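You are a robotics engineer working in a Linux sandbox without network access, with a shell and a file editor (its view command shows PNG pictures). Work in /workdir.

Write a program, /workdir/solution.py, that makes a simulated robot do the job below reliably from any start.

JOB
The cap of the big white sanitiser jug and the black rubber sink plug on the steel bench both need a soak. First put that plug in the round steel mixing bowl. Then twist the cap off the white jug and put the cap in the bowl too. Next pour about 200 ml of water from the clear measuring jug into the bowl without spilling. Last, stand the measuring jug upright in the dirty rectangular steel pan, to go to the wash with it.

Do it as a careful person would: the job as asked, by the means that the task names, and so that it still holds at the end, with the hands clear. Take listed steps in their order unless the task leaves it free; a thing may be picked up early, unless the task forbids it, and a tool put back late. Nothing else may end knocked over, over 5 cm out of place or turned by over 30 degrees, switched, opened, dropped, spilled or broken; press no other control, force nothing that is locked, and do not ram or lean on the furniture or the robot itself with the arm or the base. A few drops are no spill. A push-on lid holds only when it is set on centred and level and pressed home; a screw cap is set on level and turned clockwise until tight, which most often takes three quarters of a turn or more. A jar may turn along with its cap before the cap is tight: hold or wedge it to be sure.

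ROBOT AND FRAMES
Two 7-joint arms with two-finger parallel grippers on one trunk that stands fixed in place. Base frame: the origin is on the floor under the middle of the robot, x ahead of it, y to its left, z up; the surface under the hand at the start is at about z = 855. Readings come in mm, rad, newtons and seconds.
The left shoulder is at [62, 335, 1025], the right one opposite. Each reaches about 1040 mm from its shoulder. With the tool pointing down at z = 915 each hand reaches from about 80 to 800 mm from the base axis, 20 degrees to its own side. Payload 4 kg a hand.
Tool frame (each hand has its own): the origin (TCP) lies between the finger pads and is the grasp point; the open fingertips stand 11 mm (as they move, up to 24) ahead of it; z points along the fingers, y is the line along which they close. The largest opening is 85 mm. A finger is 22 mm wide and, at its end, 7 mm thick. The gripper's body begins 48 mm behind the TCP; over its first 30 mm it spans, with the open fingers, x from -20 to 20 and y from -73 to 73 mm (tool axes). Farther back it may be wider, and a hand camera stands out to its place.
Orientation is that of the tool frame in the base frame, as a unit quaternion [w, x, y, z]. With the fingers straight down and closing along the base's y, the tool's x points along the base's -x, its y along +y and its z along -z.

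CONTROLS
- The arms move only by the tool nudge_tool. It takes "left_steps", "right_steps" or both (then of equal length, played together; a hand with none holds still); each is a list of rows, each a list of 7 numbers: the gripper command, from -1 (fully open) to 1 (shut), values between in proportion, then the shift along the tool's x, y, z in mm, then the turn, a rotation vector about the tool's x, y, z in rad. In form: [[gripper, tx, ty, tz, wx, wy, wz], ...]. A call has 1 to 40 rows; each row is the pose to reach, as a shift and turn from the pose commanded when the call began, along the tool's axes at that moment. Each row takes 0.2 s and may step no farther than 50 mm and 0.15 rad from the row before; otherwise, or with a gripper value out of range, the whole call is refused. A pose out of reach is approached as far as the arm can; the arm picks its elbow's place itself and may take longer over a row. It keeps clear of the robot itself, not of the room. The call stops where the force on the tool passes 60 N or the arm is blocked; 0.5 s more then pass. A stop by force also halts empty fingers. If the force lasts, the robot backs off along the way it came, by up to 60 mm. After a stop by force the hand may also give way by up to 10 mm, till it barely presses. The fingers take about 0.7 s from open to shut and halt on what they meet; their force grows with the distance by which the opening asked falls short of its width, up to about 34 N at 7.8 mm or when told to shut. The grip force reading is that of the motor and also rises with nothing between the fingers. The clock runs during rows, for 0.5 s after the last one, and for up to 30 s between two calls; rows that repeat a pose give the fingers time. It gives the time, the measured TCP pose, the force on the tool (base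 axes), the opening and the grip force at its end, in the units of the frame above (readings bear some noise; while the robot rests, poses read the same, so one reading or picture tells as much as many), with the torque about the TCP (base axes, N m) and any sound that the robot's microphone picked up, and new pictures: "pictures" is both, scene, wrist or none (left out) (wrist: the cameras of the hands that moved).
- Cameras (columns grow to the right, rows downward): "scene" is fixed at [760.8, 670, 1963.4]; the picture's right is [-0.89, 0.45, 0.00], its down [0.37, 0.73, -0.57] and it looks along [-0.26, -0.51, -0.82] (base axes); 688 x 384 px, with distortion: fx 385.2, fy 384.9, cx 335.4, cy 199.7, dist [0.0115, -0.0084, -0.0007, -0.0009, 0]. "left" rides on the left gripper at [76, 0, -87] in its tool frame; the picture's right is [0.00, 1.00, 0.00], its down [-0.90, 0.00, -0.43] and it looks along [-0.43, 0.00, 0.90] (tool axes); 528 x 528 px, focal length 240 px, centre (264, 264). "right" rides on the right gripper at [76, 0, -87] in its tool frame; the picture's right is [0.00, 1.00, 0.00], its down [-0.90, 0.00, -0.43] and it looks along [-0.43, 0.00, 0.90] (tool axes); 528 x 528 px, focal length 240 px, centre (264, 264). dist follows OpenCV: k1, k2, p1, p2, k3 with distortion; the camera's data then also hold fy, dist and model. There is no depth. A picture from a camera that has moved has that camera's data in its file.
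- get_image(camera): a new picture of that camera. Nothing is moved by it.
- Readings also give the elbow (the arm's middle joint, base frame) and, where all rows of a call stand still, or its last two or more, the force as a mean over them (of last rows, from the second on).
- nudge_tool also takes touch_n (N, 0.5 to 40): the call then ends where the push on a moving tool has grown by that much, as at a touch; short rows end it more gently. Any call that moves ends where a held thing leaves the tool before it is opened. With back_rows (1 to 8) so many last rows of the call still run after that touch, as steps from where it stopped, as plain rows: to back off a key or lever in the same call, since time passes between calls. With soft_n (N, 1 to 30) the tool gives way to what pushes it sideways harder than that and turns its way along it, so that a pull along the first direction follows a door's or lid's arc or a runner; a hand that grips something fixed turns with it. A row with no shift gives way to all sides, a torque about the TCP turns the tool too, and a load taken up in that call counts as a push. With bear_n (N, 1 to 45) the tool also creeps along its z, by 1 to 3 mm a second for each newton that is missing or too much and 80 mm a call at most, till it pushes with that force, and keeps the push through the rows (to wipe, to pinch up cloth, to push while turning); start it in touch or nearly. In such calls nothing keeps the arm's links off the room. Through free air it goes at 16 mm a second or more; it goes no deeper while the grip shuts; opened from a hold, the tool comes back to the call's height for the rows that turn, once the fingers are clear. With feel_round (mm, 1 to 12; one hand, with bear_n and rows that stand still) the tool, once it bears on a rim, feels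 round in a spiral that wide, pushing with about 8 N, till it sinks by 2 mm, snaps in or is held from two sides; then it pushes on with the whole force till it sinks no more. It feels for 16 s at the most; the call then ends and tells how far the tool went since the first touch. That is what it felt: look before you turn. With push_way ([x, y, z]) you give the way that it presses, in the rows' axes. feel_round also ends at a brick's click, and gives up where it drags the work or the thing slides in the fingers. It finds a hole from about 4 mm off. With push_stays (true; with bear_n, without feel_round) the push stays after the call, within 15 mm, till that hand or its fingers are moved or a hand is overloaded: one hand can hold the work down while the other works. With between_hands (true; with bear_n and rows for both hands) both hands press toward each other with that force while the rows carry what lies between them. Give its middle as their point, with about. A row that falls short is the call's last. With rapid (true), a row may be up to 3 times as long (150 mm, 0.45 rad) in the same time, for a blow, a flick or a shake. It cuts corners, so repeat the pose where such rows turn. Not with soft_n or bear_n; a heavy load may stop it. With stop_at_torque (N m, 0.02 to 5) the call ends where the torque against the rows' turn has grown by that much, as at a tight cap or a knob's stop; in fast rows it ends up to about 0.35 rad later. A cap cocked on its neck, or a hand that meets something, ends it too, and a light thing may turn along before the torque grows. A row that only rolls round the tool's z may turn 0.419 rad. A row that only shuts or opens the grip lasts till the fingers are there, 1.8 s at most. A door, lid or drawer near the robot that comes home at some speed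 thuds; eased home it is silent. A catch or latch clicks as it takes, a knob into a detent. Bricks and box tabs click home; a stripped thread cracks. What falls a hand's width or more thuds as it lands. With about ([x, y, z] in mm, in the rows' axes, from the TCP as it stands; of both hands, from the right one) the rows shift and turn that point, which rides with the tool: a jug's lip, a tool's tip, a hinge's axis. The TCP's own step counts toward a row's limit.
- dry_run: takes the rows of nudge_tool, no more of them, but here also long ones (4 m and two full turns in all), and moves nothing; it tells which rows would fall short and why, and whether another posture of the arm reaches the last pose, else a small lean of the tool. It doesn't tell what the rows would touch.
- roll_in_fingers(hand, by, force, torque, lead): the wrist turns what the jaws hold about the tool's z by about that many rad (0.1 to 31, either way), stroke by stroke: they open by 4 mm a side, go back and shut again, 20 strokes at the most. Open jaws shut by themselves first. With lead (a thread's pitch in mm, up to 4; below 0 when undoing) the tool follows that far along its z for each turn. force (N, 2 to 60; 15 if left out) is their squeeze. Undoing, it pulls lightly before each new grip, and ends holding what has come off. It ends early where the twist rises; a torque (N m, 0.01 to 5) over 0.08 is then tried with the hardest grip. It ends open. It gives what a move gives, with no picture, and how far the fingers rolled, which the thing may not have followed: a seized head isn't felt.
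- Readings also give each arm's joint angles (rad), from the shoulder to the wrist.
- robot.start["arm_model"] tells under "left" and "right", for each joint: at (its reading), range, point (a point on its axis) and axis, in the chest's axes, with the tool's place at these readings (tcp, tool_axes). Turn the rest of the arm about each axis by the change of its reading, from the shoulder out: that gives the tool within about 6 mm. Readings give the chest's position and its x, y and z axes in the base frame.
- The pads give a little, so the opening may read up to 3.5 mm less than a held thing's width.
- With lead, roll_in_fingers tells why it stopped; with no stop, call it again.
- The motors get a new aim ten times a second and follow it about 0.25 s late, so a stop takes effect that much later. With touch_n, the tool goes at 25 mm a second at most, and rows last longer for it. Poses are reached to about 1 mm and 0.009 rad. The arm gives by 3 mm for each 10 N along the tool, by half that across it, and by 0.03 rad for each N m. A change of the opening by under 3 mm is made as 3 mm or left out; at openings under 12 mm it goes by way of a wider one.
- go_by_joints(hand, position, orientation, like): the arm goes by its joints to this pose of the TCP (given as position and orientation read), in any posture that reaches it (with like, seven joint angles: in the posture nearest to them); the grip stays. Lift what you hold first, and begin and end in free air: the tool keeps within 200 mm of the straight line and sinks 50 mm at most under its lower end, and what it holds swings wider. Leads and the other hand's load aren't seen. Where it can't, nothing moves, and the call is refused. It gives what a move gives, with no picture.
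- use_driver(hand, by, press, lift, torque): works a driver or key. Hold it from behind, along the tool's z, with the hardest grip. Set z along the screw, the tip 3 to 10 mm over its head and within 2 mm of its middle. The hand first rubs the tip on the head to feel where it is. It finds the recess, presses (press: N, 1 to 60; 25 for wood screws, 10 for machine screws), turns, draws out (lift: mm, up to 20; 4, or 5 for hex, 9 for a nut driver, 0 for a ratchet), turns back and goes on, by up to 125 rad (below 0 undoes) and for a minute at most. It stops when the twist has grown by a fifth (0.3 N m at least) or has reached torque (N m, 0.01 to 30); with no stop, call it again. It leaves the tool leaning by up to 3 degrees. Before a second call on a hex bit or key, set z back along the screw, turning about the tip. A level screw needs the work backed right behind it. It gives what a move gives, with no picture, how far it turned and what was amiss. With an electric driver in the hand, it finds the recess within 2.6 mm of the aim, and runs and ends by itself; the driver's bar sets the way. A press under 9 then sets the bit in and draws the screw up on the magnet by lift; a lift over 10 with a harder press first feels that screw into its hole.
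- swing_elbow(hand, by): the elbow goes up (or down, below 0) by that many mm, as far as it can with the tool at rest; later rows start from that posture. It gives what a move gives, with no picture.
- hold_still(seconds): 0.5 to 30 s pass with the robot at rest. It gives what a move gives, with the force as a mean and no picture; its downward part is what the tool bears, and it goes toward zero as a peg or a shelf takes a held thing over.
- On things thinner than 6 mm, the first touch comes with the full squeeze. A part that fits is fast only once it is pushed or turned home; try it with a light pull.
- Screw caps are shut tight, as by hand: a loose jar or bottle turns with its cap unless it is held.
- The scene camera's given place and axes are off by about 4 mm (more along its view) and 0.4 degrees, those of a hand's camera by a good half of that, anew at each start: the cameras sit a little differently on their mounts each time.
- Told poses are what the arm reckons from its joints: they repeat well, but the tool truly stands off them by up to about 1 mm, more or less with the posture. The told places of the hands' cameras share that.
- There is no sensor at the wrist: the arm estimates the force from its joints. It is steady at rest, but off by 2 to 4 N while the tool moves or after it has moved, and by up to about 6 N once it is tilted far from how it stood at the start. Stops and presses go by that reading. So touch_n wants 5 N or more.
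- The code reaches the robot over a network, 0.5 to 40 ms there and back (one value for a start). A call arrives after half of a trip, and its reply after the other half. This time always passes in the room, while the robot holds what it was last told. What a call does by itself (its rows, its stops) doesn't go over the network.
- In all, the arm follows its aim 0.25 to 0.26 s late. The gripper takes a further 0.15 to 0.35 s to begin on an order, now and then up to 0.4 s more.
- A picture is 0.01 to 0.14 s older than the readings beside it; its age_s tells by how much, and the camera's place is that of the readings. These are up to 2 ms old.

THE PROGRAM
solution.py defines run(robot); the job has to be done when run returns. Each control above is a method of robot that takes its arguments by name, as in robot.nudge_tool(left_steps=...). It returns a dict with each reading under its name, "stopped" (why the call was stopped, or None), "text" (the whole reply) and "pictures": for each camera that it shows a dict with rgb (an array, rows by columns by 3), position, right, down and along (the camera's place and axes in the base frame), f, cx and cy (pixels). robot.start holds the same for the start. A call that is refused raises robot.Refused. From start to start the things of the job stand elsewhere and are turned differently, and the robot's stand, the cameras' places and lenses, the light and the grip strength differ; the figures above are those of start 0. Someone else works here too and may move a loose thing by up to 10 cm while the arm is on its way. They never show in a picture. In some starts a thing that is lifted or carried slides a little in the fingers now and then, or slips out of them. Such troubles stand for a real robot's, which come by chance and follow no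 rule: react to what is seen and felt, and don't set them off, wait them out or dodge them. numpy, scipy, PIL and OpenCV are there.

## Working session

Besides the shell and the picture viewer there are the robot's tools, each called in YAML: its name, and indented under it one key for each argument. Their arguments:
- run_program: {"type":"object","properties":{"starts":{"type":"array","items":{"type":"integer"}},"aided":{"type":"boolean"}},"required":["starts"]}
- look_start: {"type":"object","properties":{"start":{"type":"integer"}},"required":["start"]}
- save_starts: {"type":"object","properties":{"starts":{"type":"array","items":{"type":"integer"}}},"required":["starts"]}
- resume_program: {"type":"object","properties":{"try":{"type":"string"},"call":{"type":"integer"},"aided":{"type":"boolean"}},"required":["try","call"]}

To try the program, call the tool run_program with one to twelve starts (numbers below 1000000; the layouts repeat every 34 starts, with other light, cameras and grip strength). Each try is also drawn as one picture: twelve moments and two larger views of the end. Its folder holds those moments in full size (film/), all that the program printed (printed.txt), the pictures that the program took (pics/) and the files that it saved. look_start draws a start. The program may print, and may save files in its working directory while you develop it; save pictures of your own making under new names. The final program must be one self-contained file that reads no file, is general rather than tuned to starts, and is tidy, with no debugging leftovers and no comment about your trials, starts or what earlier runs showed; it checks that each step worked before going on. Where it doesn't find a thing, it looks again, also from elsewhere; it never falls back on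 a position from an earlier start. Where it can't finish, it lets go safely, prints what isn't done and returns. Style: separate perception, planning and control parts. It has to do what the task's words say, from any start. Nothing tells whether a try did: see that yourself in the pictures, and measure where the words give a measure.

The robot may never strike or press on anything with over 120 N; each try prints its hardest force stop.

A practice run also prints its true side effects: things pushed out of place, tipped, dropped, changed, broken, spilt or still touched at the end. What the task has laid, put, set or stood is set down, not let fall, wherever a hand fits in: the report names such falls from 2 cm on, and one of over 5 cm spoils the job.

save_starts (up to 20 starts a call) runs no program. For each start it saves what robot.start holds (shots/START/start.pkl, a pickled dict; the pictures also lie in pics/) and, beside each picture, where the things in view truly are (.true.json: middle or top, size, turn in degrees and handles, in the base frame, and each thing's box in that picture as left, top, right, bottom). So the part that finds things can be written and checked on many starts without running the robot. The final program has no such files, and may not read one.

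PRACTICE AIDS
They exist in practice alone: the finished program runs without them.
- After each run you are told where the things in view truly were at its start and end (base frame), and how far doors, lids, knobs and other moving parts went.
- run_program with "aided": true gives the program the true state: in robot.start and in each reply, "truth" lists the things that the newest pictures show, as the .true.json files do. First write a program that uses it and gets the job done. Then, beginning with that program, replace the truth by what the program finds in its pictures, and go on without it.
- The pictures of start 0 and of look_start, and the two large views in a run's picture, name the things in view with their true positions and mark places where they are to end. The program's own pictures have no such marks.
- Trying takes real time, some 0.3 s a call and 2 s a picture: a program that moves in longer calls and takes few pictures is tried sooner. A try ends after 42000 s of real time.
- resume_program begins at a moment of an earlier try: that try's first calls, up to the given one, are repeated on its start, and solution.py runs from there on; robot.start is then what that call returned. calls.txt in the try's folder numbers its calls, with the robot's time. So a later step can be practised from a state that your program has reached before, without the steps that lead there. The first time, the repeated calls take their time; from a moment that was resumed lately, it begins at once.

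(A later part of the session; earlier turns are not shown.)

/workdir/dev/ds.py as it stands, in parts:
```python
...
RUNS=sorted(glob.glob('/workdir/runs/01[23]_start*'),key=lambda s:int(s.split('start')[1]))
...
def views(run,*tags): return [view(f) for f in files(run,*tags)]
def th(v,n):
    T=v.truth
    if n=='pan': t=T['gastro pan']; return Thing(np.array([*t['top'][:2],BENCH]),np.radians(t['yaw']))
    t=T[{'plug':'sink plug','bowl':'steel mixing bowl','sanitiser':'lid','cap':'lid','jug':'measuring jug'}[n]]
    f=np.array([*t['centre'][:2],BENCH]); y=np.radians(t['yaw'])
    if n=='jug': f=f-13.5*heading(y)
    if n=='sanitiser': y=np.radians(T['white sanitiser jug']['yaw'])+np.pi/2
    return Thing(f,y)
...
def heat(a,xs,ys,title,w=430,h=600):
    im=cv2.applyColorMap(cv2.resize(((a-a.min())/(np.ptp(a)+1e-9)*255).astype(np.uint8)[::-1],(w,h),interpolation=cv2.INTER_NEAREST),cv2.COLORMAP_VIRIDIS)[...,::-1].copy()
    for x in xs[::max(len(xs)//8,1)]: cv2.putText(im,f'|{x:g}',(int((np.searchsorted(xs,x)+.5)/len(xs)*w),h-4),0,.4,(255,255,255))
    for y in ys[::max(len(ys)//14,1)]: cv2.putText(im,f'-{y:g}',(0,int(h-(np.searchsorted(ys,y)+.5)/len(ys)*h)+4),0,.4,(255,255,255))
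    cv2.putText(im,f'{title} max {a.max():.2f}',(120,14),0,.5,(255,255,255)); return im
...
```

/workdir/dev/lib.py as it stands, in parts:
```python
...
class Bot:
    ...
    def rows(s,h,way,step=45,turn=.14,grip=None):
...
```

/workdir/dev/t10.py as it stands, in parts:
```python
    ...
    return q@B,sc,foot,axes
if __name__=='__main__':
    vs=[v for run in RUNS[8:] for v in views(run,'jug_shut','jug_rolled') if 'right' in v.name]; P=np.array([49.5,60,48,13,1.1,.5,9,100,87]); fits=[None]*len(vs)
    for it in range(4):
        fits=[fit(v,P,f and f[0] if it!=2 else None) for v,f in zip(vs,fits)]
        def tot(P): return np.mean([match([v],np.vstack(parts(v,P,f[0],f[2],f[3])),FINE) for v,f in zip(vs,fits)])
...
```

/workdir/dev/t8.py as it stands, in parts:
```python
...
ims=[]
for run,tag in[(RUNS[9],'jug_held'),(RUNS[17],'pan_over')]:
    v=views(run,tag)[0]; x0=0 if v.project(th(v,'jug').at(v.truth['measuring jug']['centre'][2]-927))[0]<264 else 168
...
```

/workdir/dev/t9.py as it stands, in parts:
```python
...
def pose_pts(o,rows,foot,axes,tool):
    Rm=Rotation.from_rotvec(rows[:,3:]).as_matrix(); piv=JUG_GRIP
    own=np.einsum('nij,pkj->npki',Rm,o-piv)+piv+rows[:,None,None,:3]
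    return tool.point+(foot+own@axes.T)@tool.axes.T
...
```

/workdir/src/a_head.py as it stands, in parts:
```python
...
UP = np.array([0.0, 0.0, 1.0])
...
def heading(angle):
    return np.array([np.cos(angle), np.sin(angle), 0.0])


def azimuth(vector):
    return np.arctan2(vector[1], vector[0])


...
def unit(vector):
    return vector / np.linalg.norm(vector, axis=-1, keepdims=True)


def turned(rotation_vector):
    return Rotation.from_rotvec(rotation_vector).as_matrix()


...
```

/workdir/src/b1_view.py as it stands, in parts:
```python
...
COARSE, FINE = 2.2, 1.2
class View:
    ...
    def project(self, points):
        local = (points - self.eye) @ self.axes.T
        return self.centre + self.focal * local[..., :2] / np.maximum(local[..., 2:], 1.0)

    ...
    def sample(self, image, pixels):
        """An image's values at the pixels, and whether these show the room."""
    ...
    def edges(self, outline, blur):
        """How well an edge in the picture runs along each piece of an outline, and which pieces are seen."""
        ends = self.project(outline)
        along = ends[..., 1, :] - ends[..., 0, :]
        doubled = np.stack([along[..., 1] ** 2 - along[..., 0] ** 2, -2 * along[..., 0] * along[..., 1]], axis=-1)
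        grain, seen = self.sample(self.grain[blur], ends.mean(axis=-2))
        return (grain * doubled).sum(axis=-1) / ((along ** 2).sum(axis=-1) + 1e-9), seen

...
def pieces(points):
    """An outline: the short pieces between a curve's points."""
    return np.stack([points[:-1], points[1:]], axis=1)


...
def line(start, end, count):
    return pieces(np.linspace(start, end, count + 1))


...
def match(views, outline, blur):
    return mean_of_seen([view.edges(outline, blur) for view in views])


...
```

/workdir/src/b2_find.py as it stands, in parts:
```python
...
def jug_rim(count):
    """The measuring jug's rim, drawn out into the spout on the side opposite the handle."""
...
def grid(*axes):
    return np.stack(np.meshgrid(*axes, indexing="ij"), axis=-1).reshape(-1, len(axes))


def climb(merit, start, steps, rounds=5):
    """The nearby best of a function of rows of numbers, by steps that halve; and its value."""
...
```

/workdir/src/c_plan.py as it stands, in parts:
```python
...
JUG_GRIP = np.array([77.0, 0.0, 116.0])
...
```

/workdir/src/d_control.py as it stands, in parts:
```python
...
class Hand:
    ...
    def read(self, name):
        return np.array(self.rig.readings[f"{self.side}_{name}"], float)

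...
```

View /workdir/view/m1.png

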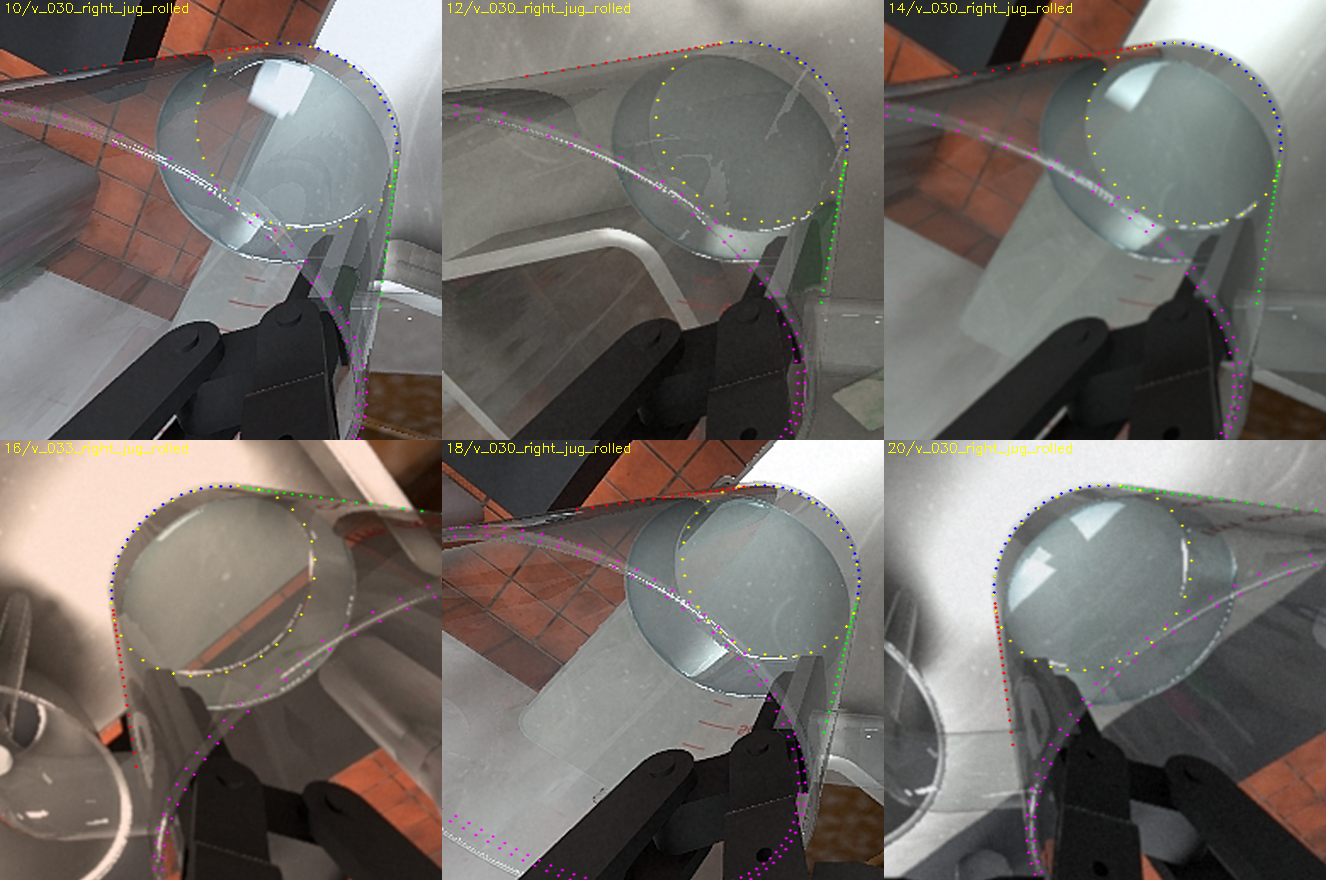

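```bash
cd /workdir/dev; cat > t11.py <<'E'
from ds import *
PIV=np.array([54.,0,96])
def outline(eye,P):
    r0,r1,rf,zf,rw,zfoot=P
    rim=jug_rim(96); d=np.hypot(*eye[:2]); az=azimuth(eye); k=(r1-r0)/145; out=[]
    off=np.arccos(np.clip((r0+k*eye[2])/d,-1,1))
    for s in(1,-1): out.append(line((r0+k*8)*heading(az+s*off)+8*UP,(r0+k*115)*heading(az+s*off)+115*UP,20))
    a=np.linspace(az-off,az+off,21); out.append(pieces(np.column_stack([r0*np.cos(a),r0*np.sin(a),0*a+zfoot])))
    a=np.linspace(az+1.7,az+2*np.pi-1.7,25); out.append(pieces(np.column_stack([rf*np.cos(a),rf*np.sin(a),0*a+zf])))
    across=unit(np.cross(np.gradient(rim,axis=0),rim-eye))
    out.append(np.vstack([pieces(rim+s*rw*across) for s in(1,-1)]))
    return out
class F:
    def __init__(s,v):
        s.v=v; g=np.sign(-(v.tool.axes.T@(np.array(v.truth['measuring jug']['centre'])-v.tool.point))[1]); s.axes=np.array([[0,g,0],[g,0,0],[0,0,-1.]]).T; s.foot=-s.axes@JUG_GRIP
    def pts(s,o,rows):
        own=np.einsum('nij,pkj->npki',Rotation.from_rotvec(rows[:,3:]).as_matrix(),o-PIV)+PIV+rows[:,None,None,:3]
        return s.v.tool.point+(s.foot+own@s.axes.T)@s.v.tool.axes.T
    def ol(s,p,P): v=s.v; return outline(turned(p[3:]).T@(s.axes.T@(v.tool.axes.T@(v.eye-v.tool.point)-s.foot)-PIV-p[:3])+PIV,P)
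    def parts(s,P): return [s.pts(o,s.p[None])[0] for o in s.ol(s.p,P)]
    def fit(s,P,mean,SIG,rows):
        v=s.v; start=mean
        for rnd in range(2):
            o=np.vstack(s.ol(start,P)); o=o[v.edges(s.pts(o,start[None]),FINE)[1][0]]
            px=v.project(s.pts(o,start+np.vstack([np.zeros(6),np.diag(SIG)*.01]))); n=unit(px[0,:,1]-px[0,:,0])[:,::-1]*[1,-1]
            J=((px[1:]-px[0]).mean(2)*n).sum(-1)*100; w,V=np.linalg.eigh(J@J.T/len(o)+np.eye(6)*.5); B=(V/np.sqrt(w)).T*SIG; Bi=np.linalg.inv(B)
            m=lambda q,b:match([v],s.pts(o,mean+q@B),b)-.006*((q@B/SIG)**2).sum(1)
            if rnd==0:
                Q=rows@Bi; val=m(Q,COARSE); q,_=max((climb(lambda r:m(r,COARSE),Q[i],[1.]*6,1) for i in np.argsort(-val)[:3]),key=lambda x:x[1])
            else: q,s.sc=climb(lambda r:m(r,FINE),(start-mean)@Bi,[.5]*6,3)
            start=mean+q@B
        s.p=start
def do(fs,P):
    r=np.arange(-6,6.1,1.5); fs[0].fit(P,np.zeros(6),np.array([4,6,4,.004,.004,.03]),grid(r,r,r,[0],[0],[0]))
    for f in fs[1:]: f.fit(P,fs[0].p,np.array([.7,2,20,.02,.1,.05]),grid([0],[0],np.arange(-30,3,1.),[0],np.radians(np.arange(-8,4,.5)),[0]))
if __name__=='__main__':
    S=[[F(v) for v in views(run,'jug_shut','jug_held','jug_rolled','pan_over') if 'right' in v.name] for run in RUNS[8:]]; P=np.array([49.3,60,48,9,.9,.5]); A=sum(S,[])
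    for it in range(3):
        for fs in S: do(fs,P)
        def tot(P): return np.mean([match([f.v],np.vstack(f.parts(P)),FINE) for f in A])
        for i in(2,3,0,1,4,5):
            c=[P+np.eye(6)[i]*d for d in np.arange(-1,1.1,.25)*(3 if i in(3,5) else .4 if i==4 else 1)]; P=c[int(np.argmax([tot(x) for x in c]))]
        print(P,round(tot(P),3),np.round(np.mean([[match([f.v],o,FINE) for o in f.parts(P)] for f in A],0),2))
    for fs in S: print(fs[0].v.name.split('start')[1][:2],np.round(fs[0].p[:3],1),' | '.join(f"z{f.p[2]-fs[0].p[2]:.1f} t{np.degrees(f.p[4]):.1f} s{f.sc:.2f} T{np.diff(f.v.truth['measuring jug']['foot_top_z'])[0]-145:.0f}" for f in fs))
E
time python t11.py
```

```text
[49.55 59.75 48.75  9.    0.8  -0.25] 0.509 [0.65 0.66 0.75 0.38 0.35]
[49.8  59.75 49.25  9.    0.8  -0.25] 0.512 [0.65 0.65 0.76 0.4  0.35]
[49.8  59.75 49.5   9.    0.8  -1.  ] 0.514 [0.65 0.65 0.76 0.41 0.35]
9/ [-1.8  3.1  1.6] z0.0 t0.2 s0.57 T0 | z0.7 t-0.7 s0.65 T7 | z-2.7 t-0.9 s0.59 T4 | z0.7 t-0.8 s0.56 T4
10 [-3.5 -0.  -2.3] z0.0 t0.1 s0.65 T2 | z0.6 t-0.4 s0.58 T5 | z0.9 t-0.3 s0.53 T5 | z-1.7 t0.0 s0.50 T2
11 [-2.2 -1.8  2.8] z0.0 t0.2 s0.55 T0 | z0.9 t-0.8 s0.58 T6 | z-5.4 t-2.4 s0.68 T5 | z0.5 t-1.2 s0.56 T6
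12 [ 2.4  1.2 -0.2] z0.0 t-0.1 s0.71 T0 | z-0.1 t-1.1 s0.68 T5 | z-1.0 t-1.1 s0.55 T3 | z0.8 t-0.6 s0.52 T2
13 [1.2 3.3 3.5] z0.0 t-0.0 s0.53 T0 | z0.1 t-1.2 s0.60 T5 | z0.2 t-0.9 s0.52 T4 | z1.2 t-0.5 s0.51 T4
14 [ 0.3 -1.2  0.4] z0.0 t0.1 s0.59 T0 | z-0.4 t-0.6 s0.62 T5 | z0.6 t-0.7 s0.60 T3 | z-0.5 t-0.9 s0.59 T4
15 [ 3.1 -4.   1.4] z0.0 t0.0 s0.64 T0 | z-0.2 t-1.0 s0.66 T6 | z-0.6 t-1.3 s0.67 T4 | z0.3 t-0.7 s0.53 T5
16 [-3.6  2.8  1.8] z0.0 t0.1 s0.52 T1 | z0.3 t-1.3 s0.50 T6 | z3.9 t-1.9 s0.69 T7 | z3.5 t-1.9 s0.53 T7
17 [-1.5  1.  -3.9] z0.0 t-0.1 s0.65 T0 | z-1.6 t-0.9 s0.59 T4 | z4.5 t-0.2 s0.68 T4 | z-2.1 t-1.3 s0.57 T1
18 [ 2.6 -0.5 -4.2] z0.0 t0.2 s0.60 T0 | z-0.1 t-0.9 s0.62 T7 | z-7.8 t-3.9 s0.56 T13 | z-12.4 t-4.2 s0.50 T15
19 [ 2.9  2.9 -0.5] z0.0 t0.2 s0.58 T1 | z-0.1 t-0.7 s0.57 T6 | z1.6 t-0.9 s0.68 T5 | z-0.0 t-0.3 s0.57 T5
20 [ 1.1  1.5 -1.9] z0.0 t-0.0 s0.57 T0 | z-1.4 t-1.3 s0.53 T5 | z2.0 t-0.9 s0.66 T6 | z2.0 t-0.2 s0.51 T6
real	2m27.947s
user	2m26.306s
sys	0m0.547s
```

```bash
cd /workdir/dev; cat > t12.py <<'E'
import t11
from t11 import *
S=[[F(v) for v in views(run,'jug_shut','jug_held','pan_over') if 'right' in v.name] for run in RUNS[8:]]; P=np.array([49.8,59.75,49.5,9,.8,-.5])
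for fs in S: do(fs,P)
# mean picture (gradient magnitude) in the jug's own plane y=0, mirrored to the camera's side
rs=np.arange(40,112,.25); zs=np.arange(15,160,.25); R,Z=np.meshgrid(rs,zs); ims=[]; acc=0
for fs in S:
    for f in fs:
        o=np.stack([R,0*R,Z],-1); px=f.v.project(f.pts(o,f.p[None])[0]); g=f.v.rgb.mean(2); g=np.hypot(cv2.Sobel(g,cv2.CV_32F,1,0),cv2.Sobel(g,cv2.CV_32F,0,1)); g=g/(g+40)
        acc=acc+f.v.sample(g[...,None],px)[0][...,0]
cv2.imwrite('../view/m1.png',heat(acc/36,np.round(rs,2),np.round(zs,2),'own plane',576,1160)[...,::-1])
E
time python t12.py
```

```text
real	0m38.296s
user	0m37.542s
sys	0m0.622s
```

View /workdir/view/m1.png

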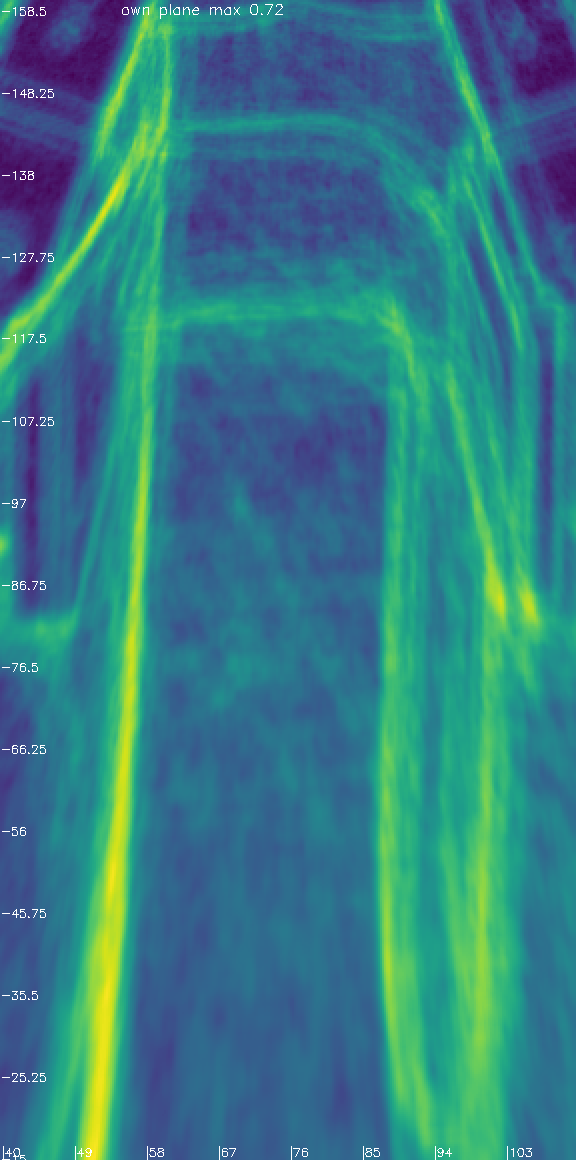

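```bash
cd /workdir/dev; python - <<'E'
s=open('t11.py').read()
s=s.replace("r0,r1,rf,zf,rw,zfoot=P","r0,r1,rf,zf,rw,zfoot,za,zb,ra,rb=P")
s=s.replace("    return out\nclass","    g=np.sign(eye[1]); out+=[line([63,-8*g,za],[84,-8*g,za],10),line([63,8*g,zb],[84,8*g,zb],10),line([ra,0,30],[ra,0,80],8),line([rb,0,30],[rb,0,66],8)]\n    return out\nclass")
s=s.replace("P=np.array([49.3,60,48,9,.9,.5])","P=np.array([49.8,59.75,49.5,9,.8,-.5,137.8,129.2,88.5,100])").replace("for i in(2,3,0,1,4,5):","for i in(6,7,8,9,2,3,0,1,4):").replace("np.eye(6)[i]","np.eye(10)[i]").replace("range(3):\n        for fs","range(4):\n        for fs")
open('t11.py','w').write(s)
E
time python t11.py
```

```text
[ 49.8   60.    50.     9.     0.8   -0.5  137.55 129.45  88.75 100.5 ] 0.534 [0.64 0.64 0.78 0.41 0.35 0.58 0.65 0.58 0.66]
[ 49.8   60.25  50.25   9.     0.8   -0.5  137.55 129.45  88.75 100.5 ] 0.536 [0.63 0.64 0.78 0.42 0.35 0.58 0.65 0.59 0.66]
[ 49.8   60.25  50.5    9.     0.8   -0.5  137.55 129.2   89.   100.5 ] 0.538 [0.64 0.64 0.78 0.42 0.35 0.59 0.65 0.6  0.66]
[ 49.8   60.5   50.5    9.75   0.8   -0.5  137.55 129.2   89.   100.75] 0.539 [0.64 0.64 0.78 0.42 0.35 0.59 0.66 0.6  0.66]
9/ [-2.   1.4 -0.1] z0.0 t0.0 s0.60 T0 | z0.7 t-1.0 s0.66 T7 | z-0.9 t-1.2 s0.55 T4 | z0.6 t-1.2 s0.60 T4
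10 [-1.8  0.4 -0.8] z0.0 t0.1 s0.64 T2 | z-0.5 t-0.4 s0.54 T5 | z0.7 t-0.5 s0.55 T5 | z0.4 t-0.7 s0.51 T2
11 [-2.9 -4.4  2.5] z0.0 t0.1 s0.59 T0 | z-0.3 t-1.1 s0.58 T6 | z-0.4 t-2.3 s0.65 T5 | z-1.8 t-1.3 s0.56 T6
12 [ 2.1 -1.1 -1.9] z0.0 t-0.1 s0.68 T0 | z-0.3 t-1.4 s0.64 T5 | z0.3 t-1.6 s0.54 T3 | z1.0 t-0.8 s0.56 T2
13 [0.9 2.3 2.6] z0.0 t-0.1 s0.59 T0 | z-1.3 t-1.1 s0.62 T5 | z0.6 t-0.8 s0.50 T4 | z0.4 t-0.6 s0.54 T4
14 [-0.   0.8 -0.8] z0.0 t-0.0 s0.58 T0 | z-0.2 t-0.7 s0.64 T5 | z-0.3 t-1.0 s0.57 T3 | z-1.2 t-1.1 s0.60 T4
15 [ 2.6 -3.6  1.5] z0.0 t-0.0 s0.64 T0 | z-0.5 t-1.6 s0.61 T6 | z-1.6 t-1.4 s0.66 T4 | z-0.4 t-0.8 s0.55 T5
16 [-1.4  1.7  3.9] z0.0 t0.0 s0.58 T1 | z1.3 t-1.6 s0.58 T6 | z0.7 t-1.4 s0.63 T7 | z1.9 t-1.6 s0.62 T7
17 [ 0.4  0.1 -2.5] z0.0 t-0.2 s0.65 T0 | z-0.6 t-0.9 s0.59 T4 | z1.5 t-0.2 s0.58 T4 | z0.3 t-0.2 s0.63 T1
18 [ 2.1 -0.9 -4.7] z0.0 t0.1 s0.58 T0 | z-2.2 t-1.4 s0.60 T7 | z-8.2 t-4.1 s0.56 T13 | z-11.5 t-4.4 s0.53 T15
19 [ 2.5  2.  -1.9] z0.0 t0.1 s0.62 T1 | z-0.4 t-1.0 s0.61 T6 | z-0.4 t-0.9 s0.63 T5 | z-0.3 t-0.5 s0.58 T5
20 [ 0.6  1.7 -2.9] z0.0 t-0.1 s0.60 T0 | z-1.1 t-1.2 s0.55 T5 | z1.6 t-0.9 s0.62 T6 | z1.1 t-0.9 s0.51 T6
real	4m15.738s
user	4m12.812s
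sys	0m0.680s
```

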